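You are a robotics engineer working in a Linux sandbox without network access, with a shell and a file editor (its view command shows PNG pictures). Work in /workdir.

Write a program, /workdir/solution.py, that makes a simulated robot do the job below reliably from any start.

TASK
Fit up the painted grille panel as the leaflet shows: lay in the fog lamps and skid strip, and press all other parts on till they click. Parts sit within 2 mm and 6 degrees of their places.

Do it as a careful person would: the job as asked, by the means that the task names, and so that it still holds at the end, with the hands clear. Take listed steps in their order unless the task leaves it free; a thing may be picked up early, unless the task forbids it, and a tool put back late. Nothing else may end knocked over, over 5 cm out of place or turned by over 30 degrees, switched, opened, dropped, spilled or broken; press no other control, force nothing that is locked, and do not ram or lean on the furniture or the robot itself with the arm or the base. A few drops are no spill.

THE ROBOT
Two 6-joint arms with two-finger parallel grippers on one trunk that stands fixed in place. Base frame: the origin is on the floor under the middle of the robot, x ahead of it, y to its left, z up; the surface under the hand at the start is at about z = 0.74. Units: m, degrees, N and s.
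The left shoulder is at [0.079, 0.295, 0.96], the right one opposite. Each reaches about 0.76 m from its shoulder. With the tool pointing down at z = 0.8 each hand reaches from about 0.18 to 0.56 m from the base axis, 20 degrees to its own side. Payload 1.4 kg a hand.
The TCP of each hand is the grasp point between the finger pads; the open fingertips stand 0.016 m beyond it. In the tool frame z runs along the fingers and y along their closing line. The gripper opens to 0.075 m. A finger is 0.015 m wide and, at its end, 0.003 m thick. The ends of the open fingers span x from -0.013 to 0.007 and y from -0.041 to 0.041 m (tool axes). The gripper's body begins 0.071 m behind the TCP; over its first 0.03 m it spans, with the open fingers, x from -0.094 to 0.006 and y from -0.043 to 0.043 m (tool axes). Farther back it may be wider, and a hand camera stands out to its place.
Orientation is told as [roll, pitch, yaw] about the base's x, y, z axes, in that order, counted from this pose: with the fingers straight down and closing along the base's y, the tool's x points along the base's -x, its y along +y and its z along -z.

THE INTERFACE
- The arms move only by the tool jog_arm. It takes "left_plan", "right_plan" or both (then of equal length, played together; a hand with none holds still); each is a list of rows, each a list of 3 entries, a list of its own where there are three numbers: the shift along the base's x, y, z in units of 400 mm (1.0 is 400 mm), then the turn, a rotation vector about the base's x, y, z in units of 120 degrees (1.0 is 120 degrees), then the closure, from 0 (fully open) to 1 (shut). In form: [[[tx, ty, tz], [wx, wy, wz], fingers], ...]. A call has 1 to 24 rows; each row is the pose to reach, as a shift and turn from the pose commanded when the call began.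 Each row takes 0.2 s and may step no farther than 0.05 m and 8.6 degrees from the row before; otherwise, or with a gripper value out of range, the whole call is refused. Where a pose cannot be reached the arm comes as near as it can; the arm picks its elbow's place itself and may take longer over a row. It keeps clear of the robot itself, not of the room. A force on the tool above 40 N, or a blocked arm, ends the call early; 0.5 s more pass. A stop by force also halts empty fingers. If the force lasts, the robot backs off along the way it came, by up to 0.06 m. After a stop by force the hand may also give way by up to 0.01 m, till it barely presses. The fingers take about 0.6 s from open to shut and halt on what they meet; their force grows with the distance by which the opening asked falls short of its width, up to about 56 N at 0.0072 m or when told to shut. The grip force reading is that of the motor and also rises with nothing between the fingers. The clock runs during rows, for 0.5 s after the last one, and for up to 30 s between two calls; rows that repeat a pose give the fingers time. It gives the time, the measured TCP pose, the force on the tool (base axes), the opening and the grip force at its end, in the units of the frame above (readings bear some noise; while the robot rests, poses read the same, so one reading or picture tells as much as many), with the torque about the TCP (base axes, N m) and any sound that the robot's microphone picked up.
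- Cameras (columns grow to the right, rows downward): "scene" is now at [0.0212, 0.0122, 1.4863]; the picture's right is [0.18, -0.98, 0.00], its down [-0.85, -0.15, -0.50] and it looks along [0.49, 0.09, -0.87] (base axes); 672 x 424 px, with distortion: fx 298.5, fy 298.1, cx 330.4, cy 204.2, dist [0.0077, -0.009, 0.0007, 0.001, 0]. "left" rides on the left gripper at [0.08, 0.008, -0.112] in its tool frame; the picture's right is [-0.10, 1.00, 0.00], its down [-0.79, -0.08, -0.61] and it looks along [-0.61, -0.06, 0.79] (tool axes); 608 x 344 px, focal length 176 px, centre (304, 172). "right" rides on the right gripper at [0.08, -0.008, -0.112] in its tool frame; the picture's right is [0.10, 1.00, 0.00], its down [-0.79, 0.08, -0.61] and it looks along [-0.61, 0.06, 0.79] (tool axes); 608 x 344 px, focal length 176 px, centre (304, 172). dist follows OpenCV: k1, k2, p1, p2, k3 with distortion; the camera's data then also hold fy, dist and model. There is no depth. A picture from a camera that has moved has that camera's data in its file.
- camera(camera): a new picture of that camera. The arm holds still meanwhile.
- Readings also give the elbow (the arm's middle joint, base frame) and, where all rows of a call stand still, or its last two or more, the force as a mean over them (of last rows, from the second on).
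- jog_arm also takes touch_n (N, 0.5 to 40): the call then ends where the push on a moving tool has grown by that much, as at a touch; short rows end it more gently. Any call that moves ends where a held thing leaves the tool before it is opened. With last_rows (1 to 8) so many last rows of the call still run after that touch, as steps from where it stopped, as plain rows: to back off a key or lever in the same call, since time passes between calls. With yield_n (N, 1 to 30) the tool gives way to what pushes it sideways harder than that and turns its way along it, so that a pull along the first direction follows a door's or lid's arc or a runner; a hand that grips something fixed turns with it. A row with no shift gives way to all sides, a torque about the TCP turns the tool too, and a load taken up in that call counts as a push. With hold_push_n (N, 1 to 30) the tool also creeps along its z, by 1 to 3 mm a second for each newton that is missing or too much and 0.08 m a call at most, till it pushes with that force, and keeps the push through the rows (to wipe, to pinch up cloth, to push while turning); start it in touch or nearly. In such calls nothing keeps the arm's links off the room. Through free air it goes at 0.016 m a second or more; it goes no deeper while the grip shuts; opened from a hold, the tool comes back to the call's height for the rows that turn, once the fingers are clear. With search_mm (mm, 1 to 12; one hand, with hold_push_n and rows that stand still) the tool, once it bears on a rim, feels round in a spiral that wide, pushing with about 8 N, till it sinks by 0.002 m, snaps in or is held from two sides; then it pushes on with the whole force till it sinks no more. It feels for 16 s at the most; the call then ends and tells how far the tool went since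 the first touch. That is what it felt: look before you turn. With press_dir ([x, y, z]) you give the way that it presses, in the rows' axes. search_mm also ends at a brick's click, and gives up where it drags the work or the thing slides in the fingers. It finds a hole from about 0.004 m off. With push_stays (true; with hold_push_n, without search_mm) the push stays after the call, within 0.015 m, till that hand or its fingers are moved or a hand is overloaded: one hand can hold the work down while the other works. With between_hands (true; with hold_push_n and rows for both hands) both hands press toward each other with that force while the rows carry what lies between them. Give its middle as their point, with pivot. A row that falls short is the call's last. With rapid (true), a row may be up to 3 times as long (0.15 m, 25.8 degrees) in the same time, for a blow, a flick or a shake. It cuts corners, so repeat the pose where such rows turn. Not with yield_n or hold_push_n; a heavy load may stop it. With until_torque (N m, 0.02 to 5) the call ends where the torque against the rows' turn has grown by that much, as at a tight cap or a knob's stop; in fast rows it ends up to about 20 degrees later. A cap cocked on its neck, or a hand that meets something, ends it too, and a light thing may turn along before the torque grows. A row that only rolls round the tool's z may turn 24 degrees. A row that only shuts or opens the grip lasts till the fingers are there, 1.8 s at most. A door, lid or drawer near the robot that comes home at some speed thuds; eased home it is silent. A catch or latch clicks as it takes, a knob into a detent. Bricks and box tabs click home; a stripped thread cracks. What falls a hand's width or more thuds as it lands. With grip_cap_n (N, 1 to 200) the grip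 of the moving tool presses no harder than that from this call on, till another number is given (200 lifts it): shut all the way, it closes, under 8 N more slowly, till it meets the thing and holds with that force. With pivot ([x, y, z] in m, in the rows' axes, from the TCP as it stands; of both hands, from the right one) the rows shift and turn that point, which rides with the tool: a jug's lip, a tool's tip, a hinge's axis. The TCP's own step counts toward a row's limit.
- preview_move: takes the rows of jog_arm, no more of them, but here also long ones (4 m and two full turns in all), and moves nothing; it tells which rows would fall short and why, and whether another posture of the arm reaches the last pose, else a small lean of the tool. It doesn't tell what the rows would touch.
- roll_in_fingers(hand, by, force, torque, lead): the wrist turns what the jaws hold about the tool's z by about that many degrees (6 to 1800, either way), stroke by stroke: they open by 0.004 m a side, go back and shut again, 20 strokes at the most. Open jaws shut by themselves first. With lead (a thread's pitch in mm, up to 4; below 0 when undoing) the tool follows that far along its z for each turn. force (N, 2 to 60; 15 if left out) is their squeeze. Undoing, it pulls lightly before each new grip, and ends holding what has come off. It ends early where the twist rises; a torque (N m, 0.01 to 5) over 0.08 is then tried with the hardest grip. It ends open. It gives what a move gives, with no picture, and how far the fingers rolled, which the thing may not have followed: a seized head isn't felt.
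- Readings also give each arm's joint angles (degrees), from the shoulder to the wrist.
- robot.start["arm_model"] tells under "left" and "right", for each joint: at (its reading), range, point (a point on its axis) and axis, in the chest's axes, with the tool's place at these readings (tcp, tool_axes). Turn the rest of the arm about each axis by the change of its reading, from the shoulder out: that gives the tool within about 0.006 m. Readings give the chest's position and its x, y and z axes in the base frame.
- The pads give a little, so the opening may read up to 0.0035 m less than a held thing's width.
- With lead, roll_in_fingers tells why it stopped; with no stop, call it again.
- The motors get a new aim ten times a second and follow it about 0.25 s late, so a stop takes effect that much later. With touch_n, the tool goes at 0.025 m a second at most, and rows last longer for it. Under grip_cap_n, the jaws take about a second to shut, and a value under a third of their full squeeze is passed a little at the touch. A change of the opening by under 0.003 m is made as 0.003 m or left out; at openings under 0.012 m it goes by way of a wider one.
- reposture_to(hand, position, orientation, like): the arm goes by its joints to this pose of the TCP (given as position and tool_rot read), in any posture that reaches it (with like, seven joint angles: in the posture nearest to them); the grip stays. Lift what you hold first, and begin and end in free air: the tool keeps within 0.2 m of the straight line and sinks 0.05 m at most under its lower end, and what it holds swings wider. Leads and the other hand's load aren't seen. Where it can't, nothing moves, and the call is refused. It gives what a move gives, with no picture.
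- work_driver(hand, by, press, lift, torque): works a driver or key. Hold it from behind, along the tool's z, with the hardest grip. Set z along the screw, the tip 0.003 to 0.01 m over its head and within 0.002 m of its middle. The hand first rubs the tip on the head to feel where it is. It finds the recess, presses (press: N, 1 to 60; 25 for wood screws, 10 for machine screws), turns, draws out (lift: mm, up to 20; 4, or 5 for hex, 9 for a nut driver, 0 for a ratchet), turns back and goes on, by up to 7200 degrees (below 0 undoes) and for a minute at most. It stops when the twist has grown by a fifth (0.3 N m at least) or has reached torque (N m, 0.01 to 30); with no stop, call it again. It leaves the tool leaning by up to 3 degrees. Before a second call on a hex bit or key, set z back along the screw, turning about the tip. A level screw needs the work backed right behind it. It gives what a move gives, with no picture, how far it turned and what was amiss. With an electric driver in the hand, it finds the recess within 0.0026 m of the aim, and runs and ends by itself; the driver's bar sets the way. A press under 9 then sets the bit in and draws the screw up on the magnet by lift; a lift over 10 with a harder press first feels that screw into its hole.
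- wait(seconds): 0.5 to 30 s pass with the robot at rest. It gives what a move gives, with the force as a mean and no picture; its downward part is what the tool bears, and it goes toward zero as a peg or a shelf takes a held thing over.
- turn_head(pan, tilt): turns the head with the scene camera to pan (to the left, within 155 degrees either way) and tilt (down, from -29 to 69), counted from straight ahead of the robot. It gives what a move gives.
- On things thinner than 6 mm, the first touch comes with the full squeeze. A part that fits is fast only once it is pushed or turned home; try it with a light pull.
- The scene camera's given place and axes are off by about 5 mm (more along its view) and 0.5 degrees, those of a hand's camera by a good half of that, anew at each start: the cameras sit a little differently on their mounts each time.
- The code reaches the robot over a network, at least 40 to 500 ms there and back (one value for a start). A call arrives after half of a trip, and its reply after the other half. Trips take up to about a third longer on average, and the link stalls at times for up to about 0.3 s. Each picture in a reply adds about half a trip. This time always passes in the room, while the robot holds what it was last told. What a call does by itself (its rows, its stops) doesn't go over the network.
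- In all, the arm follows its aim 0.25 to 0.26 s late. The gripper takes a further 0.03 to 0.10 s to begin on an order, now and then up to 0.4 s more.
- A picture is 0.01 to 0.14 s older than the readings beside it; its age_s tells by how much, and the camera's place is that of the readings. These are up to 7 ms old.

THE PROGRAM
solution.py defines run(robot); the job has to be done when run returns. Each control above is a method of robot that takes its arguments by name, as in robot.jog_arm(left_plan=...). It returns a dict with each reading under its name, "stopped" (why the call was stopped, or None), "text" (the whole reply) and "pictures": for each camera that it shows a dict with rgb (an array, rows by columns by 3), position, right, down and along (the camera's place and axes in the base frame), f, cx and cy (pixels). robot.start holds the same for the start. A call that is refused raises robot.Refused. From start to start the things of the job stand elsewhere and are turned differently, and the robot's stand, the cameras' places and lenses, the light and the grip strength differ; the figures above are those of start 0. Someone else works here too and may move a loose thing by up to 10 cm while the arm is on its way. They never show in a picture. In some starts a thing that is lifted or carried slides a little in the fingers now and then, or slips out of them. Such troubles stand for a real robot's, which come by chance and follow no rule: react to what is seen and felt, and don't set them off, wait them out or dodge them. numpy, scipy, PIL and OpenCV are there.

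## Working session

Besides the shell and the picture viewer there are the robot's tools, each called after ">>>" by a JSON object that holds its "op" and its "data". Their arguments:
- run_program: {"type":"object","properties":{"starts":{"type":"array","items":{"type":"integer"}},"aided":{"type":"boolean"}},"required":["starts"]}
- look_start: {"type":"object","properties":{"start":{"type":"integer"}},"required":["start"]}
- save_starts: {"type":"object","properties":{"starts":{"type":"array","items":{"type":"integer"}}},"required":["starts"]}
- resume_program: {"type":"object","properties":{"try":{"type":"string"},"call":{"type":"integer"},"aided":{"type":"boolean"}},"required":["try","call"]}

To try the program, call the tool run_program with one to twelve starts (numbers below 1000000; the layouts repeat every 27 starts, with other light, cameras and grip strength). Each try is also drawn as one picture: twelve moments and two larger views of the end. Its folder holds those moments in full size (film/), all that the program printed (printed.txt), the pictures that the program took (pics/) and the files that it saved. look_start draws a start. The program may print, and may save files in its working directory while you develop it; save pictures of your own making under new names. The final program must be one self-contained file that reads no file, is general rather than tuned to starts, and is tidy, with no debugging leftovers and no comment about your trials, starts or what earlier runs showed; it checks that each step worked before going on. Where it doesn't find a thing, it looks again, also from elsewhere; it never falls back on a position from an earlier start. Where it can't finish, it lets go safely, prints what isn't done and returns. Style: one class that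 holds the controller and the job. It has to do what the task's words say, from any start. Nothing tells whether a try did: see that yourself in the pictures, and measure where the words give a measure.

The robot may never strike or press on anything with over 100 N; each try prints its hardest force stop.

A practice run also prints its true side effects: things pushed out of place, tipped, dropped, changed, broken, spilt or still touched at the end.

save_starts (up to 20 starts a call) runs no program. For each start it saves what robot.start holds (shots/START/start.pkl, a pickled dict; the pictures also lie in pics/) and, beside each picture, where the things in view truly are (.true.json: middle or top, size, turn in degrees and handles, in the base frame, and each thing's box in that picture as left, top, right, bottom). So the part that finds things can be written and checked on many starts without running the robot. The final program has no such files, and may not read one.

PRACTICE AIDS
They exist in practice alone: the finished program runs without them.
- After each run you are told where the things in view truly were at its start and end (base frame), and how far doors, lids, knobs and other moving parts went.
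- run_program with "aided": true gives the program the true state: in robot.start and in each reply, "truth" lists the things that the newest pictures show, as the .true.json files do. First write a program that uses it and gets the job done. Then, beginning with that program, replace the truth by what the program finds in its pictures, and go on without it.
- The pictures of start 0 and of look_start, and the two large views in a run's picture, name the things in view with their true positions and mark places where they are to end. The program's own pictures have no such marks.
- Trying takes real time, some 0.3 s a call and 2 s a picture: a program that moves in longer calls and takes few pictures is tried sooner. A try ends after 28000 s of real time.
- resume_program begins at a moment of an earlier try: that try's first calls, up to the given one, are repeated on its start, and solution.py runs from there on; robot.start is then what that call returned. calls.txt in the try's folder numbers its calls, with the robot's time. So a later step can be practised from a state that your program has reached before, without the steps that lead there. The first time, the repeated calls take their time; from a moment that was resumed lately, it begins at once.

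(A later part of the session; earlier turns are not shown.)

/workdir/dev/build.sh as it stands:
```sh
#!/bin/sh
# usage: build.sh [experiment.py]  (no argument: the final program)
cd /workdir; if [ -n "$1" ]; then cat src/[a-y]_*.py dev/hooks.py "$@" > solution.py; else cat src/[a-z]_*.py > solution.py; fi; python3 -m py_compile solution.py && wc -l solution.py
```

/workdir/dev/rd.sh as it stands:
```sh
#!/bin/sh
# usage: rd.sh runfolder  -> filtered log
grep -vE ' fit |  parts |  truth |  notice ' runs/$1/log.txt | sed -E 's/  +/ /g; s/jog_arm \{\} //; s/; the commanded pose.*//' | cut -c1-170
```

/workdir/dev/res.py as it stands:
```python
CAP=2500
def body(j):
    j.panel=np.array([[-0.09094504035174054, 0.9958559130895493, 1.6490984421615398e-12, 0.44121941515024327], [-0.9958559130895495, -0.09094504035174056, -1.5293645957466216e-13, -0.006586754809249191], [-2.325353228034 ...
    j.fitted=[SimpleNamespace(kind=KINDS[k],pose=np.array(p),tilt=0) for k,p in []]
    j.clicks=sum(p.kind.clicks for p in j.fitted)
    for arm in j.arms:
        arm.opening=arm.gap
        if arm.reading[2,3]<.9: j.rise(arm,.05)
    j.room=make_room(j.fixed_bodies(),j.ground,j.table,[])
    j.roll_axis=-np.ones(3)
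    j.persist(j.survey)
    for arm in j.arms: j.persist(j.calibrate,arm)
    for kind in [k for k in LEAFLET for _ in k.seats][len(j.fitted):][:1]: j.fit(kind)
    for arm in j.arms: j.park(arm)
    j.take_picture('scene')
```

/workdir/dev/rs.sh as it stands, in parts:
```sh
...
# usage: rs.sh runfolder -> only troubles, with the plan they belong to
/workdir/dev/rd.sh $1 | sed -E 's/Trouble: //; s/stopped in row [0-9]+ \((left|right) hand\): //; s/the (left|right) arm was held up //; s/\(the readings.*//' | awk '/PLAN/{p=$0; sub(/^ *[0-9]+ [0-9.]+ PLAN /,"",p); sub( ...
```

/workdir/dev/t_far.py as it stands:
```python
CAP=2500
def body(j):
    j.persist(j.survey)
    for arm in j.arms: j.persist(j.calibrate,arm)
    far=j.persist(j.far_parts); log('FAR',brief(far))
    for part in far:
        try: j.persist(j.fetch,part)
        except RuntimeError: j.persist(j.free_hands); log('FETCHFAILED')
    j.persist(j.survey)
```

>>> {"op": "run_program", "data": {"starts": [4013,4040,4067,4094,4121,4148,4026,4032,4034,4045,4053,4059], "aided": true}}

```text
start 4013: the program ran to its end; ended at 216 s after 74 calls; force stops 0; side effects: none; picture: runs/057_start4013/film.png
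truly, at the start (base frame, m): fog lamp middle [0.327, 0.555, 0.758], turned 84.0 degrees; fog lamp middle [0.593, 0.334, 0.758], turned -137.0 degrees; skid strip middle [0.49, -0.37, 0.746], turned -174.0 degrees; longest chrome slat middle [0.298, 0.151, 0.747], turned -89.0 degrees; long chrome slat middle [0.34, 0.021, 0.747], turned -85.0 degrees; short chrome slat middle [0.262, -0.117, 0.747], turned -92.0 degrees; shortest chrome slat middle [0.357, 0.306, 0.747], turned -93.0 degrees; lamp ring middle [0.426, 0.369, 0.749], turned -143.0 degrees; lamp ring middle [0.54, 0.534, 0.749], turned 60.0 degrees; running lamp middle [0.364, 0.459, 0.749], turned -139.0 degrees; running lamp middle [0.429, 0.522, 0.749], turned -98.0 degrees; parking sensor middle [0.357, -0.182, 0.75], turned 148.0 degrees; parking sensor middle [0.444, -0.45, 0.75], turned 34.0 degrees; radar cover middle [0.45, -0.291, 0.748], turned 23.0 degrees; front camera middle [0.652, -0.159, 0.751], turned -12.0 degrees; towing eye cover middle [0.604, -0.253, 0.748], turned -176.0 degrees
truly, at the end (base frame, m): fog lamp middle [0.327, 0.555, 0.758], turned 84.0 degrees; fog lamp middle [0.593, 0.334, 0.758], turned -137.0 degrees; skid strip middle [0.49, -0.37, 0.746], turned -174.0 degrees; longest chrome slat middle [0.298, 0.151, 0.747], turned -89.0 degrees; long chrome slat middle [0.34, 0.021, 0.747], turned -85.0 degrees; short chrome slat middle [0.262, -0.117, 0.747], turned -92.0 degrees; shortest chrome slat middle [0.357, 0.306, 0.747], turned -93.0 degrees; lamp ring middle [0.426, 0.369, 0.749], turned -143.0 degrees; lamp ring middle [0.54, 0.534, 0.749], turned 60.0 degrees; running lamp middle [0.364, 0.459, 0.749], turned -139.0 degrees; running lamp middle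 [0.429, 0.522, 0.749], turned -98.0 degrees; parking sensor middle [0.357, -0.182, 0.75], turned 148.0 degrees; parking sensor middle [0.444, -0.45, 0.75], turned 34.0 degrees; radar cover middle [0.45, -0.291, 0.748], turned 23.0 degrees; front camera middle [0.652, -0.159, 0.751], turned -12.0 degrees; towing eye cover middle [0.604, -0.253, 0.748], turned -176.0 degrees

start 4040: the program ran to its end; ended at 244 s after 75 calls; force stops 0; side effects: none; picture: runs/057_start4040/film.png
truly, at the start (base frame, m): fog lamp middle [0.328, 0.555, 0.758], turned 84.0 degrees; fog lamp middle [0.593, 0.334, 0.758], turned -137.0 degrees; skid strip middle [0.49, -0.37, 0.746], turned -174.0 degrees; longest chrome slat middle [0.298, 0.151, 0.747], turned -89.0 degrees; long chrome slat middle [0.34, 0.021, 0.747], turned -85.0 degrees; short chrome slat middle [0.262, -0.117, 0.747], turned -92.0 degrees; shortest chrome slat middle [0.357, 0.306, 0.747], turned -93.0 degrees; lamp ring middle [0.426, 0.369, 0.749], turned -143.0 degrees; lamp ring middle [0.54, 0.534, 0.749], turned 60.0 degrees; running lamp middle [0.364, 0.459, 0.749], turned -139.0 degrees; running lamp middle [0.429, 0.522, 0.749], turned -98.0 degrees; parking sensor middle [0.357, -0.182, 0.75], turned 148.0 degrees; parking sensor middle [0.443, -0.45, 0.75], turned 34.0 degrees; radar cover middle [0.45, -0.291, 0.748], turned 23.0 degrees; front camera middle [0.652, -0.159, 0.751], turned -12.0 degrees; towing eye cover middle [0.604, -0.253, 0.748], turned -176.0 degrees
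truly, at the end (base frame, m): fog lamp middle [0.328, 0.555, 0.758], turned 84.0 degrees; fog lamp middle [0.593, 0.334, 0.758], turned -137.0 degrees; skid strip middle [0.49, -0.37, 0.746], turned -174.0 degrees; longest chrome slat middle [0.298, 0.151, 0.747], turned -89.0 degrees; long chrome slat middle [0.34, 0.021, 0.747], turned -85.0 degrees; short chrome slat middle [0.262, -0.117, 0.747], turned -92.0 degrees; shortest chrome slat middle [0.357, 0.306, 0.747], turned -93.0 degrees; lamp ring middle [0.426, 0.369, 0.749], turned -143.0 degrees; lamp ring middle [0.54, 0.534, 0.749], turned 60.0 degrees; running lamp middle [0.364, 0.459, 0.749], turned -139.0 degrees; running lamp middle [0.429, 0.522, 0.749], turned -98.0 degrees; parking sensor middle [0.357, -0.182, 0.75], turned 148.0 degrees; parking sensor middle [0.443, -0.45, 0.75], turned 34.0 degrees; radar cover middle [0.45, -0.291, 0.748], turned 23.0 degrees; front camera middle [0.652, -0.159, 0.751], turned -12.0 degrees; towing eye cover middle [0.604, -0.253, 0.748], turned -176.0 degrees

start 4067: the program ran to its end; ended at 199 s after 71 calls; force stops 0; side effects: none; picture: runs/057_start4067/film.png
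truly, at the start (base frame, m): fog lamp middle [0.328, 0.555, 0.758], turned 84.0 degrees; fog lamp middle [0.593, 0.334, 0.758], turned -137.0 degrees; skid strip middle [0.49, -0.37, 0.746], turned -174.0 degrees; longest chrome slat middle [0.298, 0.151, 0.747], turned -89.0 degrees; long chrome slat middle [0.34, 0.021, 0.747], turned -85.0 degrees; short chrome slat middle [0.262, -0.117, 0.747], turned -92.0 degrees; shortest chrome slat middle [0.357, 0.306, 0.747], turned -93.0 degrees; lamp ring middle [0.426, 0.369, 0.749], turned -143.0 degrees; lamp ring middle [0.54, 0.534, 0.749], turned 60.0 degrees; running lamp middle [0.364, 0.459, 0.749], turned -139.0 degrees; running lamp middle [0.429, 0.522, 0.749], turned -98.0 degrees; parking sensor middle [0.357, -0.182, 0.75], turned 148.0 degrees; parking sensor middle [0.443, -0.45, 0.75], turned 34.0 degrees; radar cover middle [0.45, -0.291, 0.748], turned 23.0 degrees; front camera middle [0.652, -0.159, 0.751], turned -12.0 degrees; towing eye cover middle [0.604, -0.253, 0.748], turned -176.0 degrees
truly, at the end (base frame, m): fog lamp middle [0.328, 0.555, 0.758], turned 84.0 degrees; fog lamp middle [0.593, 0.334, 0.758], turned -137.0 degrees; skid strip middle [0.49, -0.37, 0.746], turned -174.0 degrees; longest chrome slat middle [0.298, 0.151, 0.747], turned -89.0 degrees; long chrome slat middle [0.34, 0.021, 0.747], turned -85.0 degrees; short chrome slat middle [0.262, -0.117, 0.747], turned -92.0 degrees; shortest chrome slat middle [0.357, 0.306, 0.747], turned -93.0 degrees; lamp ring middle [0.426, 0.369, 0.749], turned -143.0 degrees; lamp ring middle [0.54, 0.534, 0.749], turned 60.0 degrees; running lamp middle [0.364, 0.459, 0.749], turned -139.0 degrees; running lamp middle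 [0.429, 0.522, 0.749], turned -98.0 degrees; parking sensor middle [0.357, -0.182, 0.75], turned 148.0 degrees; parking sensor middle [0.443, -0.45, 0.75], turned 34.0 degrees; radar cover middle [0.45, -0.291, 0.748], turned 23.0 degrees; front camera middle [0.652, -0.159, 0.751], turned -12.0 degrees; towing eye cover middle [0.604, -0.253, 0.748], turned -176.0 degrees

start 4094: the program ran to its end; ended at 215 s after 74 calls; force stops 0; side effects: none; picture: runs/057_start4094/film.png
truly, at the start (base frame, m): fog lamp middle [0.327, 0.555, 0.758], turned 84.0 degrees; fog lamp middle [0.593, 0.334, 0.758], turned -137.0 degrees; skid strip middle [0.49, -0.37, 0.746], turned -174.0 degrees; longest chrome slat middle [0.298, 0.151, 0.747], turned -89.0 degrees; long chrome slat middle [0.34, 0.021, 0.747], turned -85.0 degrees; short chrome slat middle [0.262, -0.117, 0.747], turned -92.0 degrees; shortest chrome slat middle [0.357, 0.306, 0.747], turned -93.0 degrees; lamp ring middle [0.426, 0.369, 0.749], turned -143.0 degrees; lamp ring middle [0.54, 0.534, 0.749], turned 60.0 degrees; running lamp middle [0.364, 0.459, 0.749], turned -139.0 degrees; running lamp middle [0.429, 0.522, 0.749], turned -98.0 degrees; parking sensor middle [0.357, -0.182, 0.75], turned 148.0 degrees; parking sensor middle [0.444, -0.45, 0.75], turned 34.0 degrees; radar cover middle [0.45, -0.291, 0.748], turned 23.0 degrees; front camera middle [0.652, -0.159, 0.751], turned -12.0 degrees; towing eye cover middle [0.604, -0.253, 0.748], turned -176.0 degrees
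truly, at the end (base frame, m): fog lamp middle [0.327, 0.555, 0.758], turned 84.0 degrees; fog lamp middle [0.593, 0.334, 0.758], turned -137.0 degrees; skid strip middle [0.49, -0.37, 0.746], turned -174.0 degrees; longest chrome slat middle [0.298, 0.151, 0.747], turned -89.0 degrees; long chrome slat middle [0.34, 0.021, 0.747], turned -85.0 degrees; short chrome slat middle [0.262, -0.117, 0.747], turned -92.0 degrees; shortest chrome slat middle [0.357, 0.306, 0.747], turned -93.0 degrees; lamp ring middle [0.426, 0.369, 0.749], turned -143.0 degrees; lamp ring middle [0.54, 0.534, 0.749], turned 60.0 degrees; running lamp middle [0.364, 0.459, 0.749], turned -139.0 degrees; running lamp middle [0.429, 0.522, 0.749], turned -98.0 degrees; parking sensor middle [0.357, -0.182, 0.75], turned 148.0 degrees; parking sensor middle [0.444, -0.45, 0.75], turned 34.0 degrees; radar cover middle [0.45, -0.291, 0.748], turned 23.0 degrees; front camera middle [0.652, -0.159, 0.751], turned -12.0 degrees; towing eye cover middle [0.604, -0.253, 0.748], turned -176.0 degrees

start 4121: the program ran to its end; ended at 254 s after 78 calls; force stops 0; side effects: none; picture: runs/057_start4121/film.png
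truly, at the start (base frame, m): fog lamp middle [0.328, 0.555, 0.758], turned 84.0 degrees; fog lamp middle [0.593, 0.334, 0.758], turned -137.0 degrees; skid strip middle [0.49, -0.37, 0.746], turned -174.0 degrees; longest chrome slat middle [0.298, 0.151, 0.747], turned -89.0 degrees; long chrome slat middle [0.34, 0.021, 0.747], turned -85.0 degrees; short chrome slat middle [0.262, -0.117, 0.747], turned -92.0 degrees; shortest chrome slat middle [0.357, 0.306, 0.747], turned -93.0 degrees; lamp ring middle [0.426, 0.369, 0.749], turned -143.0 degrees; lamp ring middle [0.54, 0.534, 0.749], turned 60.0 degrees; running lamp middle [0.364, 0.459, 0.749], turned -139.0 degrees; running lamp middle [0.429, 0.522, 0.749], turned -98.0 degrees; parking sensor middle [0.357, -0.182, 0.75], turned 148.0 degrees; parking sensor middle [0.443, -0.45, 0.75], turned 34.0 degrees; radar cover middle [0.45, -0.291, 0.748], turned 23.0 degrees; front camera middle [0.652, -0.159, 0.751], turned -12.0 degrees; towing eye cover middle [0.604, -0.253, 0.748], turned -176.0 degrees
truly, at the end (base frame, m): fog lamp middle [0.328, 0.555, 0.758], turned 84.0 degrees; fog lamp middle [0.593, 0.334, 0.758], turned -137.0 degrees; skid strip middle [0.49, -0.37, 0.746], turned -174.0 degrees; longest chrome slat middle [0.298, 0.151, 0.747], turned -89.0 degrees; long chrome slat middle [0.34, 0.021, 0.747], turned -85.0 degrees; short chrome slat middle [0.262, -0.117, 0.747], turned -92.0 degrees; shortest chrome slat middle [0.357, 0.306, 0.747], turned -93.0 degrees; lamp ring middle [0.426, 0.369, 0.749], turned -143.0 degrees; lamp ring middle [0.54, 0.534, 0.749], turned 60.0 degrees; running lamp middle [0.364, 0.459, 0.749], turned -139.0 degrees; running lamp middle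 [0.429, 0.522, 0.749], turned -98.0 degrees; parking sensor middle [0.357, -0.182, 0.75], turned 148.0 degrees; parking sensor middle [0.443, -0.45, 0.75], turned 34.0 degrees; radar cover middle [0.45, -0.291, 0.748], turned 23.0 degrees; front camera middle [0.652, -0.159, 0.751], turned -12.0 degrees; towing eye cover middle [0.574, -0.198, 0.749], turned -177.0 degrees

start 4148: the program ran to its end; ended at 234 s after 76 calls; force stops 0; side effects: none; picture: runs/057_start4148/film.png
truly, at the start (base frame, m): fog lamp middle [0.328, 0.555, 0.758], turned 84.0 degrees; fog lamp middle [0.593, 0.334, 0.758], turned -137.0 degrees; skid strip middle [0.49, -0.37, 0.746], turned -174.0 degrees; longest chrome slat middle [0.298, 0.151, 0.747], turned -89.0 degrees; long chrome slat middle [0.34, 0.021, 0.747], turned -85.0 degrees; short chrome slat middle [0.262, -0.117, 0.747], turned -92.0 degrees; shortest chrome slat middle [0.357, 0.306, 0.747], turned -93.0 degrees; lamp ring middle [0.426, 0.369, 0.749], turned -143.0 degrees; lamp ring middle [0.54, 0.534, 0.749], turned 60.0 degrees; running lamp middle [0.364, 0.459, 0.749], turned -139.0 degrees; running lamp middle [0.429, 0.522, 0.749], turned -98.0 degrees; parking sensor middle [0.357, -0.182, 0.75], turned 148.0 degrees; parking sensor middle [0.443, -0.45, 0.75], turned 34.0 degrees; radar cover middle [0.45, -0.291, 0.748], turned 23.0 degrees; front camera middle [0.652, -0.159, 0.751], turned -12.0 degrees; towing eye cover middle [0.604, -0.253, 0.748], turned -176.0 degrees
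truly, at the end (base frame, m): fog lamp middle [0.328, 0.555, 0.758], turned 84.0 degrees; fog lamp middle [0.593, 0.334, 0.758], turned -137.0 degrees; skid strip middle [0.49, -0.37, 0.746], turned -174.0 degrees; longest chrome slat middle [0.298, 0.151, 0.747], turned -89.0 degrees; long chrome slat middle [0.34, 0.021, 0.747], turned -85.0 degrees; short chrome slat middle [0.262, -0.117, 0.747], turned -92.0 degrees; shortest chrome slat middle [0.357, 0.306, 0.747], turned -93.0 degrees; lamp ring middle [0.426, 0.369, 0.749], turned -143.0 degrees; lamp ring middle [0.54, 0.534, 0.749], turned 60.0 degrees; running lamp middle [0.364, 0.459, 0.749], turned -139.0 degrees; running lamp middle [0.429, 0.522, 0.749], turned -98.0 degrees; parking sensor middle [0.357, -0.182, 0.75], turned 148.0 degrees; parking sensor middle [0.443, -0.45, 0.75], turned 34.0 degrees; radar cover middle [0.45, -0.291, 0.748], turned 23.0 degrees; front camera middle [0.652, -0.159, 0.751], turned -12.0 degrees; towing eye cover middle [0.604, -0.253, 0.748], turned -176.0 degrees

start 4026: the program ran to its end; ended at 432 s after 162 calls; force stops 0; side effects: none; picture: runs/057_start4026/film.png
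truly, at the start (base frame, m): fog lamp middle [0.713, 0.08, 0.758], turned 59.0 degrees; skid strip middle [0.567, -0.449, 0.746], turned -3.0 degrees; longest chrome slat middle [0.342, 0.219, 0.747], turned -92.0 degrees; long chrome slat middle [0.379, -0.045, 0.747], turned -85.0 degrees; short chrome slat middle [0.35, -0.065, 0.747], turned 95.0 degrees; shortest chrome slat middle [0.403, 0.069, 0.747], turned -82.0 degrees; lamp ring middle [0.425, 0.304, 0.749], turned -135.0 degrees; lamp ring middle [0.523, 0.406, 0.749], turned -151.0 degrees; running lamp middle [0.654, 0.291, 0.749], turned 88.0 degrees; running lamp middle [0.314, 0.426, 0.749], turned 15.0 degrees; parking sensor middle [0.697, 0.001, 0.75], turned -162.0 degrees; parking sensor middle [0.687, -0.207, 0.75], turned -154.0 degrees; radar cover middle [0.478, -0.246, 0.748], turned 174.0 degrees; front camera middle [0.329, -0.393, 0.751], turned -53.0 degrees; towing eye cover middle [0.358, -0.465, 0.748], turned 3.0 degrees; push rivet middle [0.522, -0.339, 0.746], turned -148.0 degrees
truly, at the end (base frame, m): fog lamp middle [0.559, 0.321, 0.758], turned 8.0 degrees; fog lamp middle [0.733, 0.304, 0.758], turned -52.0 degrees; skid strip middle [0.567, -0.449, 0.746], turned -3.0 degrees; longest chrome slat middle [0.342, 0.219, 0.747], turned -92.0 degrees; long chrome slat middle [0.379, -0.045, 0.747], turned -85.0 degrees; short chrome slat middle [0.35, -0.065, 0.747], turned 95.0 degrees; shortest chrome slat middle [0.403, 0.069, 0.747], turned -82.0 degrees; lamp ring middle [0.425, 0.304, 0.749], turned -135.0 degrees; lamp ring middle [0.523, 0.406, 0.749], turned -151.0 degrees; running lamp middle [0.654, 0.291, 0.749], turned 88.0 degrees; running lamp middle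 [0.314, 0.426, 0.749], turned 15.0 degrees; parking sensor middle [0.508, 0.292, 0.75], turned 167.0 degrees; parking sensor middle [0.687, -0.207, 0.75], turned -154.0 degrees; radar cover middle [0.478, -0.246, 0.748], turned 174.0 degrees; front camera middle [0.329, -0.393, 0.751], turned -53.0 degrees; towing eye cover middle [0.358, -0.465, 0.748], turned 3.0 degrees

start 4032: the program ran to its end; ended at 348 s after 120 calls; force stops 0; side effects: none; picture: runs/057_start4032/film.png
truly, at the start (base frame, m): fog lamp middle [0.473, 0.398, 0.758], turned -162.0 degrees; fog lamp middle [0.603, 0.408, 0.758], turned 7.0 degrees; skid strip middle [0.57, -0.414, 0.746], turned 0.0 degrees; longest chrome slat middle [0.385, 0.139, 0.747], turned 87.0 degrees; long chrome slat middle [0.416, -0.122, 0.747], turned -88.0 degrees; short chrome slat middle [0.371, -0.123, 0.747], turned -91.0 degrees; shortest chrome slat middle [0.444, 0.102, 0.747], turned -92.0 degrees; lamp ring middle [0.525, 0.317, 0.749], turned 167.0 degrees; lamp ring middle [0.766, 0.366, 0.749], turned 173.0 degrees; running lamp middle [0.617, 0.317, 0.749], turned 0.0 degrees; running lamp middle [0.424, 0.486, 0.749], turned -37.0 degrees; parking sensor middle [0.562, -0.308, 0.75], turned 131.0 degrees; parking sensor middle [0.511, -0.273, 0.75], turned -95.0 degrees; radar cover middle [0.76, -0.224, 0.748], turned -7.0 degrees; front camera middle [0.502, -0.511, 0.751], turned -147.0 degrees; towing eye cover middle [0.685, -0.337, 0.748], turned -173.0 degrees
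truly, at the end (base frame, m): fog lamp middle [0.473, 0.398, 0.758], turned -162.0 degrees; fog lamp middle [0.603, 0.408, 0.758], turned 7.0 degrees; skid strip middle [0.57, -0.414, 0.746], turned 0.0 degrees; longest chrome slat middle [0.385, 0.139, 0.747], turned 87.0 degrees; long chrome slat middle [0.416, -0.122, 0.747], turned -88.0 degrees; short chrome slat middle [0.371, -0.123, 0.747], turned -91.0 degrees; shortest chrome slat middle [0.444, 0.102, 0.747], turned -92.0 degrees; lamp ring middle [0.525, 0.317, 0.749], turned 167.0 degrees; lamp ring middle [0.454, 0.274, 0.749], turned -144.0 degrees; running lamp middle [0.617, 0.317, 0.749], turned 0.0 degrees; running lamp middle [0.424, 0.486, 0.749], turned -37.0 degrees; parking sensor middle [0.562, -0.308, 0.75], turned 131.0 degrees; parking sensor middle [0.511, -0.273, 0.75], turned -95.0 degrees; radar cover middle [0.601, -0.483, 0.749], turned 48.0 degrees; front camera middle [0.502, -0.511, 0.751], turned -147.0 degrees; towing eye cover middle [0.685, -0.337, 0.748], turned -173.0 degrees

start 4034: the program ran to its end; ended at 269 s after 107 calls; force stops 0; side effects: none; picture: runs/057_start4034/film.png
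truly, at the start (base frame, m): fog lamp middle [0.676, 0.255, 0.758], turned -93.0 degrees; fog lamp middle [0.596, 0.466, 0.758], turned -154.0 degrees; skid strip middle [0.53, -0.316, 0.746], turned 2.0 degrees; longest chrome slat middle [0.37, 0.332, 0.747], turned -93.0 degrees; long chrome slat middle [0.353, 0.079, 0.747], turned -87.0 degrees; short chrome slat middle [0.297, 0.039, 0.747], turned -95.0 degrees; shortest chrome slat middle [0.306, 0.3, 0.747], turned -112.0 degrees; lamp ring middle [0.571, 0.599, 0.749], turned 104.0 degrees; lamp ring middle [0.359, 0.639, 0.749], turned -117.0 degrees; running lamp middle [0.474, 0.593, 0.749], turned -19.0 degrees; running lamp middle [0.525, 0.488, 0.749], turned -70.0 degrees; parking sensor middle [0.656, 0.13, 0.75], turned -70.0 degrees; parking sensor middle [0.545, -0.07, 0.75], turned -49.0 degrees; radar cover middle [0.276, -0.278, 0.748], turned -170.0 degrees; front camera middle [0.695, 0.001, 0.751], turned 133.0 degrees; towing eye cover middle [0.439, -0.094, 0.748], turned -144.0 degrees
truly, at the end (base frame, m): fog lamp middle [0.676, 0.255, 0.758], turned -93.0 degrees; fog lamp middle [0.596, 0.466, 0.758], turned -154.0 degrees; skid strip middle [0.53, -0.316, 0.746], turned 2.0 degrees; longest chrome slat middle [0.37, 0.332, 0.747], turned -93.0 degrees; long chrome slat middle [0.353, 0.079, 0.747], turned -87.0 degrees; short chrome slat middle [0.297, 0.039, 0.747], turned -95.0 degrees; shortest chrome slat middle [0.306, 0.3, 0.747], turned -112.0 degrees; lamp ring middle [0.571, 0.599, 0.749], turned 104.0 degrees; lamp ring middle [0.359, 0.639, 0.749], turned -117.0 degrees; running lamp middle [0.474, 0.593, 0.749], turned -19.0 degrees; running lamp middle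 [0.525, 0.488, 0.749], turned -70.0 degrees; parking sensor middle [0.656, 0.13, 0.75], turned -70.0 degrees; parking sensor middle [0.545, -0.07, 0.75], turned -49.0 degrees; radar cover middle [0.276, -0.278, 0.748], turned -170.0 degrees; front camera middle [0.438, -0.406, 0.751], turned 23.0 degrees; towing eye cover middle [0.439, -0.094, 0.748], turned -144.0 degrees

start 4045: the program ran to its end; ended at 343 s after 118 calls; force stops 0; side effects: none; picture: runs/057_start4045/film.png
truly, at the start (base frame, m): fog lamp middle [0.619, 0.261, 0.758], turned -122.0 degrees; fog lamp middle [0.735, 0.225, 0.758], turned 125.0 degrees; skid strip middle [0.673, -0.553, 0.746], turned -8.0 degrees; longest chrome slat middle [0.368, 0.023, 0.747], turned -92.0 degrees; long chrome slat middle [0.462, -0.066, 0.747], turned 93.0 degrees; short chrome slat middle [0.379, -0.233, 0.747], turned -88.0 degrees; shortest chrome slat middle [0.419, -0.092, 0.747], turned 97.0 degrees; lamp ring middle [0.759, 0.115, 0.749], turned -134.0 degrees; lamp ring middle [0.704, 0.359, 0.749], turned -141.0 degrees; running lamp middle [0.465, 0.259, 0.749], turned -176.0 degrees; running lamp middle [0.414, 0.191, 0.749], turned -113.0 degrees; parking sensor middle [0.615, -0.424, 0.75], turned -18.0 degrees; parking sensor middle [0.418, -0.258, 0.75], turned -92.0 degrees; radar cover middle [0.384, -0.527, 0.748], turned 94.0 degrees; front camera middle [0.539, -0.424, 0.751], turned 180.0 degrees; towing eye cover middle [0.34, -0.281, 0.748], turned 103.0 degrees
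truly, at the end (base frame, m): fog lamp middle [0.619, 0.261, 0.758], turned -122.0 degrees; fog lamp middle [0.74, 0.229, 0.758], turned 128.0 degrees; skid strip middle [0.673, -0.553, 0.746], turned -8.0 degrees; longest chrome slat middle [0.368, 0.023, 0.747], turned -92.0 degrees; long chrome slat middle [0.329, 0.175, 0.747], turned 91.0 degrees; short chrome slat middle [0.379, -0.233, 0.747], turned -88.0 degrees; shortest chrome slat middle [0.419, -0.092, 0.747], turned 97.0 degrees; lamp ring middle [0.551, 0.218, 0.749], turned 147.0 degrees; lamp ring middle [0.704, 0.359, 0.749], turned -141.0 degrees; running lamp middle [0.465, 0.259, 0.749], turned -176.0 degrees; running lamp middle [0.414, 0.191, 0.749], turned -113.0 degrees; parking sensor middle [0.615, -0.424, 0.75], turned -18.0 degrees; parking sensor middle [0.418, -0.258, 0.75], turned -92.0 degrees; radar cover middle [0.384, -0.527, 0.748], turned 94.0 degrees; front camera middle [0.539, -0.424, 0.751], turned 180.0 degrees; towing eye cover middle [0.34, -0.281, 0.748], turned 103.0 degrees

start 4053: the program ran to its end; ended at 443 s after 157 calls; force stops 0; side effects: none; picture: runs/057_start4053/film.png
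truly, at the start (base frame, m): fog lamp middle [0.713, 0.08, 0.758], turned 59.0 degrees; fog lamp middle [0.733, 0.304, 0.758], turned -52.0 degrees; skid strip middle [0.567, -0.449, 0.746], turned -3.0 degrees; longest chrome slat middle [0.342, 0.219, 0.747], turned -92.0 degrees; long chrome slat middle [0.379, -0.045, 0.747], turned -85.0 degrees; short chrome slat middle [0.35, -0.065, 0.747], turned 95.0 degrees; shortest chrome slat middle [0.403, 0.069, 0.747], turned -82.0 degrees; lamp ring middle [0.425, 0.304, 0.749], turned -135.0 degrees; lamp ring middle [0.523, 0.406, 0.749], turned -151.0 degrees; running lamp middle [0.654, 0.291, 0.749], turned 88.0 degrees; running lamp middle [0.314, 0.426, 0.749], turned 15.0 degrees; parking sensor middle [0.697, 0.001, 0.75], turned -162.0 degrees; parking sensor middle [0.687, -0.207, 0.75], turned -154.0 degrees; radar cover middle [0.478, -0.246, 0.748], turned 174.0 degrees; front camera middle [0.329, -0.393, 0.751], turned -53.0 degrees; towing eye cover middle [0.358, -0.465, 0.748], turned 3.0 degrees
truly, at the end (base frame, m): fog lamp middle [0.575, 0.314, 0.758], turned 16.0 degrees; fog lamp middle [0.733, 0.304, 0.758], turned -52.0 degrees; skid strip middle [0.567, -0.449, 0.746], turned -3.0 degrees; longest chrome slat middle [0.342, 0.219, 0.747], turned -92.0 degrees; long chrome slat middle [0.379, -0.045, 0.747], turned -85.0 degrees; short chrome slat middle [0.35, -0.065, 0.747], turned 95.0 degrees; shortest chrome slat middle [0.403, 0.069, 0.747], turned -82.0 degrees; lamp ring middle [0.425, 0.304, 0.749], turned -135.0 degrees; lamp ring middle [0.523, 0.406, 0.749], turned -151.0 degrees; running lamp middle [0.654, 0.291, 0.749], turned 88.0 degrees; running lamp middle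 [0.314, 0.426, 0.749], turned 15.0 degrees; parking sensor middle [0.509, 0.29, 0.75], turned 107.0 degrees; parking sensor middle [0.687, -0.207, 0.75], turned -154.0 degrees; radar cover middle [0.478, -0.246, 0.748], turned 174.0 degrees; front camera middle [0.329, -0.393, 0.751], turned -53.0 degrees; towing eye cover middle [0.358, -0.465, 0.748], turned 3.0 degrees

start 4059: the program ran to its end; ended at 395 s after 142 calls; force stops 0; side effects: none; picture: runs/057_start4059/film.png
truly, at the start (base frame, m): fog lamp middle [0.473, 0.398, 0.758], turned -162.0 degrees; fog lamp middle [0.603, 0.408, 0.758], turned 7.0 degrees; skid strip middle [0.57, -0.414, 0.746], turned 0.0 degrees; longest chrome slat middle [0.385, 0.139, 0.747], turned 87.0 degrees; long chrome slat middle [0.416, -0.122, 0.747], turned -88.0 degrees; short chrome slat middle [0.371, -0.123, 0.747], turned -91.0 degrees; shortest chrome slat middle [0.444, 0.102, 0.747], turned -92.0 degrees; lamp ring middle [0.525, 0.317, 0.749], turned 167.0 degrees; lamp ring middle [0.766, 0.366, 0.749], turned 173.0 degrees; running lamp middle [0.617, 0.317, 0.749], turned 0.0 degrees; running lamp middle [0.424, 0.486, 0.749], turned -37.0 degrees; parking sensor middle [0.562, -0.308, 0.75], turned 131.0 degrees; parking sensor middle [0.511, -0.273, 0.75], turned -95.0 degrees; radar cover middle [0.76, -0.224, 0.748], turned -7.0 degrees; front camera middle [0.502, -0.511, 0.751], turned -147.0 degrees; towing eye cover middle [0.685, -0.337, 0.748], turned -173.0 degrees
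truly, at the end (base frame, m): fog lamp middle [0.473, 0.398, 0.758], turned -162.0 degrees; fog lamp middle [0.603, 0.408, 0.758], turned 7.0 degrees; skid strip middle [0.57, -0.414, 0.746], turned 0.0 degrees; longest chrome slat middle [0.385, 0.139, 0.747], turned 87.0 degrees; long chrome slat middle [0.416, -0.122, 0.747], turned -88.0 degrees; short chrome slat middle [0.371, -0.123, 0.747], turned -91.0 degrees; shortest chrome slat middle [0.444, 0.102, 0.747], turned -92.0 degrees; lamp ring middle [0.525, 0.317, 0.749], turned 167.0 degrees; lamp ring middle [0.452, 0.282, 0.749], turned 101.0 degrees; running lamp middle [0.617, 0.317, 0.749], turned 0.0 degrees; running lamp middle [0.424, 0.486, 0.749], turned -37.0 degrees; parking sensor middle [0.562, -0.308, 0.75], turned 131.0 degrees; parking sensor middle [0.511, -0.273, 0.75], turned -95.0 degrees; radar cover middle [0.36, 0.316, 0.749], turned 98.0 degrees; front camera middle [0.502, -0.511, 0.751], turned -147.0 degrees; towing eye cover middle [0.685, -0.337, 0.748], turned -173.0 degrees
```

```bash
cd /workdir && for d in runs/057_*; do echo == $d; grep -E "PLAN|PRINT|SHOVE|picked|SURVEY|LOOKROUND|FAR|FETCH" $d/log.txt | tail -n +2 | sed -E 's/  +/ /g; s/true-ref.*//' | cut -c1-130; done
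```

```text
== runs/057_start4013
 40 114.3 FAR rivet(0.77,-0.26)w1.2
 49 145.7 SURVEY #17 {} extra 0 block 1
 52 165.1 PLAN rivet right cost 210 at [ 780.4 -262. ] [ 19 -49 -30] -> [ -3 -48 55] w18 STOP [ 316.4 -397.7] #18 
 62 188.3 picked #20 gap 15.6 grip [ 4. 0. -3.5 -4.7 0.8 5.9] 
 74 215.8 SURVEY #22 {} extra 0 block 1
== runs/057_start4026
 44 133.6 FAR rivet(0.63,-0.28)p1.1 fog(0.71,0.08)w1.3 sens(0.69,0.00)w1.5 rivet(0.43,-0.09)p0.4
 47 148.4 PLAN rivet right cost 64 at [ 638.3 -292.2] [ 0 -35 -60] -> [ 0 -35 41] w16 STOP [ 607.6 -277.2] #16 
 56 170.0 picked #18 gap 14.4 grip [ 1. -0. -2.9 -0.2 0.5 0.1] 
 68 201.7 PLAN fog left cost 151 at [711. 81.] [ -3 -47 -14] -> [ -3 -47 -65] w48 STOP [562.1 317.8] #20 
 78 225.9 picked #21 gap 47.1 grip [ 1.6 -0. -3.8 0.8 0. -0.9] 
 88 252.8 PLAN sens left cost 293 at [694.5 3. ] [-36 -34 31] -> [-36 -34 -36] w24 STOP [489.2 324.3] #23 
 88 252.8 SHOVE parking sensor left [ 48 -15 -111] [-18.1 67.6] z 17
 103 293.0 PLAN sens left cost 250 at [702. 33.] [-32 -36 34] -> [-32 -36 -31] w23 STOP [489.2 324.3] #25 
 103 293.0 SHOVE parking sensor left [-48 -5 60] [-28.5 63.9] z 16
 114 328.6 PLAN sens left cost 65 at [664.5 78. ] [ 0 -40 -18] -> [ 0 -40 -28] w22 STOP [504.5 293.6] #27 
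 132 362.1 picked #29 gap 20.1 grip [ 1.4 0. -3.7 -0. 0.2 0. ] 
 141 384.6 PLAN rivet left cost 118 at [ 431.4 -100.5] [ 0 -37 6] -> [ 1 -22 -7] w29 STOP [375.6 201. ] #31 
 151 407.4 picked #33 gap 27.0 grip [ 2.4 0. -1.9 -0. -0. 0. ] 
 162 431.4 SURVEY #35 {'rivet': -1} extra 3 block 1
== runs/057_start4032
 42 129.9 FAR radar(0.75,-0.21)w1.2 ring(0.76,0.37)w1.4
 44 138.2 PLAN radar right cost 224 at [ 754.5 -214.5] [ -7 -49 19] -> [ -7 -49 53] w31 STOP [ 594.4 -480.9] #16 
 61 173.3 picked #17 gap 23.2 grip [ 1.2 0. -4.9 1.7 0.6 -2. ] 
 77 220.4 SURVEY #20 {} extra 1 block 1
 80 245.5 PLAN ring left cost inf at [759. 378.] [ 0 -60 149] -> [ 0 -60 -16] w57 seat #21 
 80 245.5 SHOVE lamp ring left [ 47 -16 -89] [-44.1 -54.4] z 14
 96 291.6 PLAN ring left cost 123 at [718.5 321. ] [ 0 -46 1] -> [ 0 -46 49] w57 STOP [446.7 282.4] #23 
 108 320.0 picked #25 gap 55.5 grip [-0.6 0. -5.3 -0.1 0.3 0.1] 
 120 346.8 SURVEY #27 {} extra 1 block 1
== runs/057_start4034
 46 135.5 FAR rivet(0.69,-0.04)w1.0 cam(0.69,0.01)w1.0
 48 143.9 PLAN rivet right cost 209 at [678. -37.3] [ 2 -55 50] -> [ -2 -41 -10] w30 STOP [ 488. -125.5] #16 
 61 168.7 picked #18 gap 27.7 grip [ 3.6 0. -2.5 -0.4 0.5 0.6] 
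 72 198.5 PLAN cam right cost 267 at [677.6 -1.9] [ 2 -52 40] -> [ 2 -52 -71] w27 STOP [ 429.2 -391.8] #20 
 96 244.5 picked #21 gap 25.3 grip [-0.6 0. -4.6 -0.4 0.3 0.5] 
 107 269.1 SURVEY #23 {} extra 0 block 1
== runs/057_start4040
 40 124.4 FAR rivet(0.76,-0.26)w1.0
 49 158.3 SURVEY #17 {} extra 0 block 1
 52 179.0 PLAN rivet right cost 215 at [ 768.1 -261.1] [ 19 -48 -30] -> [ -3 -46 64] w19 STOP [319.4 332.8] #18 
 62 206.3 picked #19 gap 15.6 grip [ 2.9 -0. -4.1 -4.7 0.3 5.6] 
 75 243.6 SURVEY #21 {} extra 0 block 1
== runs/057_start4045
 44 143.6 FAR ring(0.75,0.12)w1.4 s3(0.46,-0.06)p0.5
 50 172.4 PLAN ring left cost 527 at [754.5 124.5] [ 14 -54 -39] -> [ 14 -54 -91] w58 STOP [547.8 226.2] #16 
 50 172.4 SHOVE lamp ring left [ 47 -14 -102] [-38.1 58.7] z 14
 62 214.5 PLAN ring left cost 159 at [720. 181.5] [ -3 -44 3] -> [ -3 -44 -82] w57 STOP [547.8 226.2] #18 
 86 264.1 picked #19 gap 55.8 grip [ 0.7 0. -4.1 0.8 -0.2 -0.8] 
 95 287.4 PLAN s3 left cost 184 at [462. -58.5] [ 6 -6 -88] -> [ 6 -6 -90] w11 STOP [326.7 178.4] #21 
 107 316.9 picked #23 gap 11.2 grip [-0.5 -0. -3.4 -3.3 -0. 0.4] 
 118 342.2 SURVEY #25 {} extra 0 block 1
== runs/057_start4053
 47 142.0 FAR sens(0.69,-0.01)w1.4 fog(0.71,0.07)w1.3 rivet(0.42,-0.10)p0.4
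 53 171.9 PLAN sens left cost 299 at [690. -6.] [ 36 -33 -92] -> [ 36 -33 -112] w24 STOP [514.3 287. ] #16 
 53 171.9 SHOVE parking sensor right [ 48 -13 -53] [-18.1 67.6] z 17
 70 234.4 PLAN sens left cost 86 at [672. 64.5] [ 0 -44 -1] -> [ 0 -44 -80] w22 STOP [501.5 282.3] #18 
 81 259.0 picked #19 gap 20.5 grip [-0.5 0. -3.1 0.1 0.2 -0.1] 
 91 285.8 PLAN fog left cost 164 at [708. 73.5] [ -3 -48 -15] -> [ -3 -48 -58] w48 STOP [566.2 303.3] #21 
 109 318.1 picked #22 gap 47.2 grip [-2.3 -0. -4.5 0.8 -0.4 -0.9] 
 119 342.8 PLAN rivet right cost 118 at [ 428.6 -112.5] [ 0 -37 4] -> [ 1 -22 160] w29 STOP [291.8 108.4] #24 
 125 367.3 PRINT Trouble: the push rivet isn't where it was seen.
 132 391.5 PLAN rivet left cost 128 at [ 427.8 -112.4] [ -2 -28 9] -> [ 1 0 43] w29 STOP [446.8 366.7] #26 
 146 417.9 picked #28 gap 7.2 grip [ 2.5 -0. 1.4 1.6 0.1 -0.8] 
 157 442.5 SURVEY #30 {} extra 1 block 1
== runs/057_start4059
 43 124.7 FAR radar(0.76,-0.22)w1.3 ring(0.77,0.37)w1.4 rivet(0.46,-0.05)p0.5
 45 133.3 PLAN radar right cost 232 at [ 760.5 -217.5] [ -7 -49 19] -> [ -7 -49 104] w32 STOP [364.6 315. ] #16 
 59 161.3 picked #17 gap 23.1 grip [-3.3 0. -4.8 1.7 -0.3 -1.9] 
 77 213.5 SURVEY #20 {'rivet': -1} extra 1 block 1
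 80 236.2 PLAN ring left cost inf at [771. 372.] [ 0 -60 150] -> [ 0 -60 -31] w57 seat #21 
 80 236.2 SHOVE lamp ring left [-49 -10 118] [-67.6 -18.1] z 14
 97 279.8 PLAN ring left cost 71 at [715.5 358.5] [ 0 -44 1] -> [ 0 -44 -68] w57 STOP [455.6 282.3] #23 
 109 305.1 picked #25 gap 55.1 grip [-0.6 -0. -3.5 -0. 0.3 0. ] 
 120 330.4 SURVEY #27 {'rivet': -2} extra 1 block 1
 123 350.7 PLAN rivet left cost 125 at [455.4 -34.6] [ 3 -40 7] -> [ 0 -11 -8] w29 STOP [342.9 139.1] #28 
 132 372.1 picked #30 gap 27.1 grip [ 1.3 0. -0.4 -1.2 0.1 1. ] 
 142 394.6 SURVEY #32 {'rivet': -2} extra 1 block 1
== runs/057_start4067
 40 115.7 FAR rivet(0.76,-0.25)w1.1
 46 141.3 PLAN rivet right cost 227 at [ 771.1 -256.6] [ 28 -44 -36] -> [-11 -40 77] w20 STOP [ 515.8 -486.6] #16 
 60 170.8 picked #17 gap 15.6 grip [ 3.6 -0. -2.5 -7.3 0.6 8.2] 
 71 198.8 SURVEY #19 {} extra 1 block 1
== runs/057_start4094
 40 112.4 FAR rivet(0.75,-0.25)w1.1
 49 143.3 SURVEY #17 {} extra 0 block 1
 52 163.2 PLAN rivet right cost 243 at [ 765.1 -255.1] [ 21 -47 -32] -> [ 0 -46 107] w19 STOP [253.2 52.3] #18 
 62 185.7 picked #19 gap 15.5 grip [ 1.5 -0. -2.9 -5.4 0.5 6.3] 
 74 214.9 SURVEY #21 {} extra 0 block 1
== runs/057_start4121
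 40 126.6 FAR rivet(0.76,-0.25)w1.1
 51 172.7 SURVEY #17 {} extra 0 block 1
 54 194.0 PLAN rivet right cost 241 at [ 777.1 -255.1] [ 26 -45 -31] -> [ 6 -44 55] w20 STOP [ 316.4 -397.7] #18 
 66 223.0 picked #20 gap 16.3 grip [ 4.3 -0. -4.5 -6.8 0.9 7.9] 
 78 253.8 SURVEY #22 {} extra 0 block 1
== runs/057_start4148
 40 120.1 FAR rivet(0.76,-0.25)w1.1
 49 152.9 SURVEY #17 {} extra 0 block 1
 52 173.4 PLAN rivet right cost 211 at [ 769.7 -257.8] [ 19 -48 -29] -> [ -3 -47 63] w19 STOP [319.4 332.8] #18 
 63 199.4 picked #20 gap 15.7 grip [ 3.2 -0. -4.7 -4.7 0.8 5.8] 
 76 233.9 SURVEY #22 {} extra 1 block 1
```

```bash
cd /workdir; dev/build.sh dev/res.py
```

```text
1992 solution.py
```

>>> {"op": "resume_program", "data": {"try": "049_start4039", "call": 106, "aided": true}}

```text
start 4039: the program ran to its end; ended at 780 s after 199 calls; force stops 0; side effects: none; picture: runs/058_start4039/film.png
truly, at the start (base frame, m): fog lamp middle [0.472, 0.463, 0.758], turned 18.0 degrees; fog lamp middle [0.714, 0.333, 0.758], turned -36.0 degrees; skid strip middle [0.348, -0.435, 0.746], turned -5.0 degrees; longest chrome slat middle [0.263, 0.232, 0.747], turned -99.0 degrees; long chrome slat middle [0.26, -0.111, 0.747], turned 84.0 degrees; short chrome slat middle [0.21, -0.119, 0.747], turned -88.0 degrees; shortest chrome slat middle [0.323, 0.208, 0.747], turned -79.0 degrees; lamp ring middle [0.564, 0.329, 0.749], turned -18.0 degrees; lamp ring middle [0.368, 0.348, 0.749], turned -88.0 degrees; running lamp middle [0.649, 0.431, 0.749], turned -93.0 degrees; running lamp middle [0.465, 0.321, 0.749], turned 111.0 degrees; parking sensor middle [0.603, -0.139, 0.75], turned -3.0 degrees; parking sensor middle [0.376, -0.368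, 0.75], turned -77.0 degrees; radar cover middle [0.544, -0.411, 0.748], turned -120.0 degrees; front camera middle [0.453, -0.291, 0.751], turned 139.0 degrees; towing eye cover middle [0.342, -0.531, 0.748], turned 23.0 degrees
truly, at the end (base frame, m): fog lamp middle [0.472, 0.463, 0.758], turned 18.0 degrees; fog lamp middle [0.714, 0.333, 0.758], turned -36.0 degrees; skid strip middle [0.348, -0.435, 0.746], turned -5.0 degrees; longest chrome slat middle [0.517, -0.013, 0.779], turned -95.0 degrees; long chrome slat middle [0.26, -0.111, 0.747], turned 84.0 degrees; short chrome slat middle [0.496, -0.508, 0.747], turned -143.0 degrees; shortest chrome slat middle [0.323, 0.208, 0.747], turned -79.0 degrees; lamp ring middle [0.564, 0.329, 0.749], turned -18.0 degrees; lamp ring middle [0.368, 0.348, 0.749], turned -88.0 degrees; running lamp middle [0.649, 0.431, 0.749], turned -93.0 degrees; running lamp middle [0.465, 0.321, 0.749], turned 111.0 degrees; parking sensor middle [0.603, -0.139, 0.75], turned -3.0 degrees; parking sensor middle [0.376, -0.368, 0.75], turned -77.0 degrees; radar cover middle [0.544, -0.411, 0.748], turned -120.0 degrees; front camera middle [0.453, -0.291, 0.751], turned 139.0 degrees; towing eye cover middle [0.342, -0.531, 0.748], turned 23.0 degrees
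```

```bash
cd /workdir && dev/rd.sh 058_start4039 | grep -vE "sight|felt" | cut -c1-170
```

```text
 5 305.2 SURVEY #1 {'rivet': -2} extra 0 block 1
 35 391.2 PLAN s4 right cost 5 at [279. 142.5] [ 0 -20 104] -> [ 0 -20 85] w12 seat #14 true-ref [-3. -0.5 -1. ] yaw -76 tilt 90
 38 401.2 PRINT Trouble: the longest chrome slat isn't where it was seen.
 42 411.0 PLAN s4 right cost 7 at [279. 142.5] [ 0 -16 104] -> [ 0 -16 85] w12 seat #16 true-ref [-3. -0.5 -1. ] yaw -76 tilt 90
 52 431.6 PRINT Trouble: the longest chrome slat lies on its side.
 59 456.5 PLAN s4 left cost 9 at [279. 142.5] [ 0 -24 -76] -> [ 0 -24 -95] w12 seat #19 true-ref [-4. -0.5 -1. ] yaw -76 tilt 90
 59 456.5 ROLL left [ 0 -12 -76] -> [61 -6 -4] [498.9 647.5] [ 22.1 58.3 96.8 -18.3 51.3 -39.2]
 70 477.9 picked #21 gap 12.9 grip [-1.1 0. -5.1 0.1 -0.1 -0. ] true-ref [-2.2 -0.1 -1. ] yaw -76 tilt 90
 73 487.4 #22 at [ 0.9 -15.2 9.3 0.3 -0.1 -0.8] Fz -0 true-ref [-6.6 -1.5 13.8] yaw 7 tilt 149
 82 510.2 PLAN s4 left cost 49 at [504. 663.] [ 0 -20 6] -> [ 0 -20 -91] w12 STOP [254.2 174.5] #24 true-ref [-7. -2. -1.] yaw 6 tilt 90
 91 528.0 picked #26 gap 13.2 grip [-1.2 0. -4.8 0.1 0.2 -0. ] true-ref [-6.2 -2.1 -1. ] yaw 6 tilt 90
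 94 538.3 #27 at [-0.4 -4. 18.1 -0.6 0.1 -0. ] Fz -0 true-ref [-7.2 -0.5 18. ] yaw -91 tilt 90
 101 554.0 PLAN s4 right cost 5 at [253.5 174. ] [ 0 -20 89] -> [ 0 -20 85] w12 seat #28 true-ref [-3.5 -0. -1. ] yaw -91 tilt 90
 112 586.4 PRINT Trouble: the longest chrome slat lies on its side.
 117 597.3 PLAN s4 right cost 7 at [255. 175.5] [ 0 -16 90] -> [ 0 -16 85] w12 seat #31 true-ref [-4. -0.5 -1. ] yaw -90 tilt 90
 117 597.3 ROLL left [ 0 -12 -90] -> [-61 -6 56] [609.7 484.4] [ 36. 63.7 82.5 -3.4 -51.5 36.8]
 129 631.4 picked #33 gap 12.9 grip [ 0.4 -0. -4.1 -0. 0. 0. ] true-ref [-5.6 -0.5 -1. ] yaw -90 tilt 90
 132 641.7 #34 at [ 0.7 15. 9.7 -0.5 0.1 0.3] Fz 2 true-ref [-5.4 2.3 16.8] yaw 46 tilt 30
 140 661.4 PLAN s4 left cost 47 at [612. 490.5] [ 0 -20 46] -> [ 0 -20 44] w12 STOP [603.2 467.2] #35 true-ref [-5. 0.5 0. ] yaw 46 tilt 0
 152 687.5 picked #37 gap 11.1 grip [ 0.3 0. -4.5 0.1 0.1 -0. ] true-ref [-5.4 0.2 -0. ] yaw 46 tilt 0
 154 690.5 #38 at [-1. 1.9 17. 0.4 0.4 0.2] Fz -1 true-ref [-7.2 0.8 17. ] yaw 44 tilt 1
 160 704.1 PLAN s4 left cost 9 at [601.5 466.5] [ 0 -24 44] -> [ 0 -24 -95] w12 seat #39 true-ref [-4.5 1.5 0. ] yaw 44 tilt 0
 171 726.0 picked #42 gap 10.6 grip [ 3.5 -0.2 3.5 -0. -0.8 -0.3] true-ref [-4.6 1.1 1.3] yaw 44 tilt 0
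 174 735.9 #43 at [-1.7 -0.7 19.5 -0.4 0.1 0.1] Fz 1 true-ref [-1.9 1.7 22. ] yaw -95 tilt 1
 176 737.7 #44 at [-0.1 -1.1 10. -0.3 0.1 -0.1] Fz 0 true-ref [-2.9 0.7 13. ] yaw -95 tilt 1
 180 746.9 #45 at [-0.7 -1.1 -2.6 -0.4 0.5 0. ] Fz 3 true-ref [-2.9 0.7 1. ] yaw -95 tilt 0
 182 748.7 #46 at [-0.7 -1. -2.6 -0.4 0.5 0.1] Fz 2 true-ref [-2.9 0.7 1. ] yaw -95 tilt 0
 182 748.7 inserted s4
 191 766.8 F [-1.2, -0.1, 17.8] w 0.0 heard: snap
 192 769.3 press s4 left L21/0 [13, 18, 5] ok
 196 779.9 END fitted 1 clicks 1 fails 4 real 304 cpu 48
```

```bash
cd /workdir && cat dev/t_roll.py | cut -c1-200
```

```text
CAP=2500
def body(j):
    j.panel=np.array([[-0.09094504035174054, 0.9958559130895493, 1.6490984421615398e-12, 0.44121941515024327], [-0.9958559130895495, -0.09094504035174056, -1.5293645957466216e-13, -0.00658675480924919
    j.fitted=[SimpleNamespace(kind=KINDS[k],pose=np.array(p),tilt=0) for k,p in []]
    j.clicks=sum(p.kind.clicks for p in j.fitted)
    for arm in j.arms:
        arm.opening=arm.gap
        if arm.reading[2,3]<.9: j.rise(arm,.05)
    j.room=make_room(j.fixed_bodies(),j.ground,j.table,[])
    j.persist(j.survey)
    for arm in j.arms: j.persist(j.calibrate,arm)
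    kind=SLATS[3]; j.doubted=0
    def tt(arm,w):
        j.take_picture(arm.name); t=true_part(j,kind,np.zeros(3)); T=j.tool(arm)
        log('   TT',w,'#%d'%_S.n,t and (t['tilt'],apply(inverse(T),t['centre'])*1e3,t['centre'][2]),'tips %.1f body %.1f'%((lowest(T,fingertips(arm.gap))-TABLE_Z)/MM,(lowest(T,HAND_POINTS)-TABLE_Z)/MM
    for variant in (0,1,2)*5:
        def let_go(arm):
            if not arm.held or arm.gap<.005: return GrilleFitter.let_go(j,arm)
            arm.held=None
            j.set_jaws(arm,arm.gap+.009); tt(arm,'open')
            j.go(arm,shift(z=[0,-.005,-.011][variant])@backed_off(j.tool(arm),.012),speed=.03)
            j.rise(arm,.035); tt(arm,'up v%d'%variant)
        j.let_go=let_go; j.failures.append(('x',shift()))
        j.persist(lambda:j.roll(j.single_out(kind).part))
```

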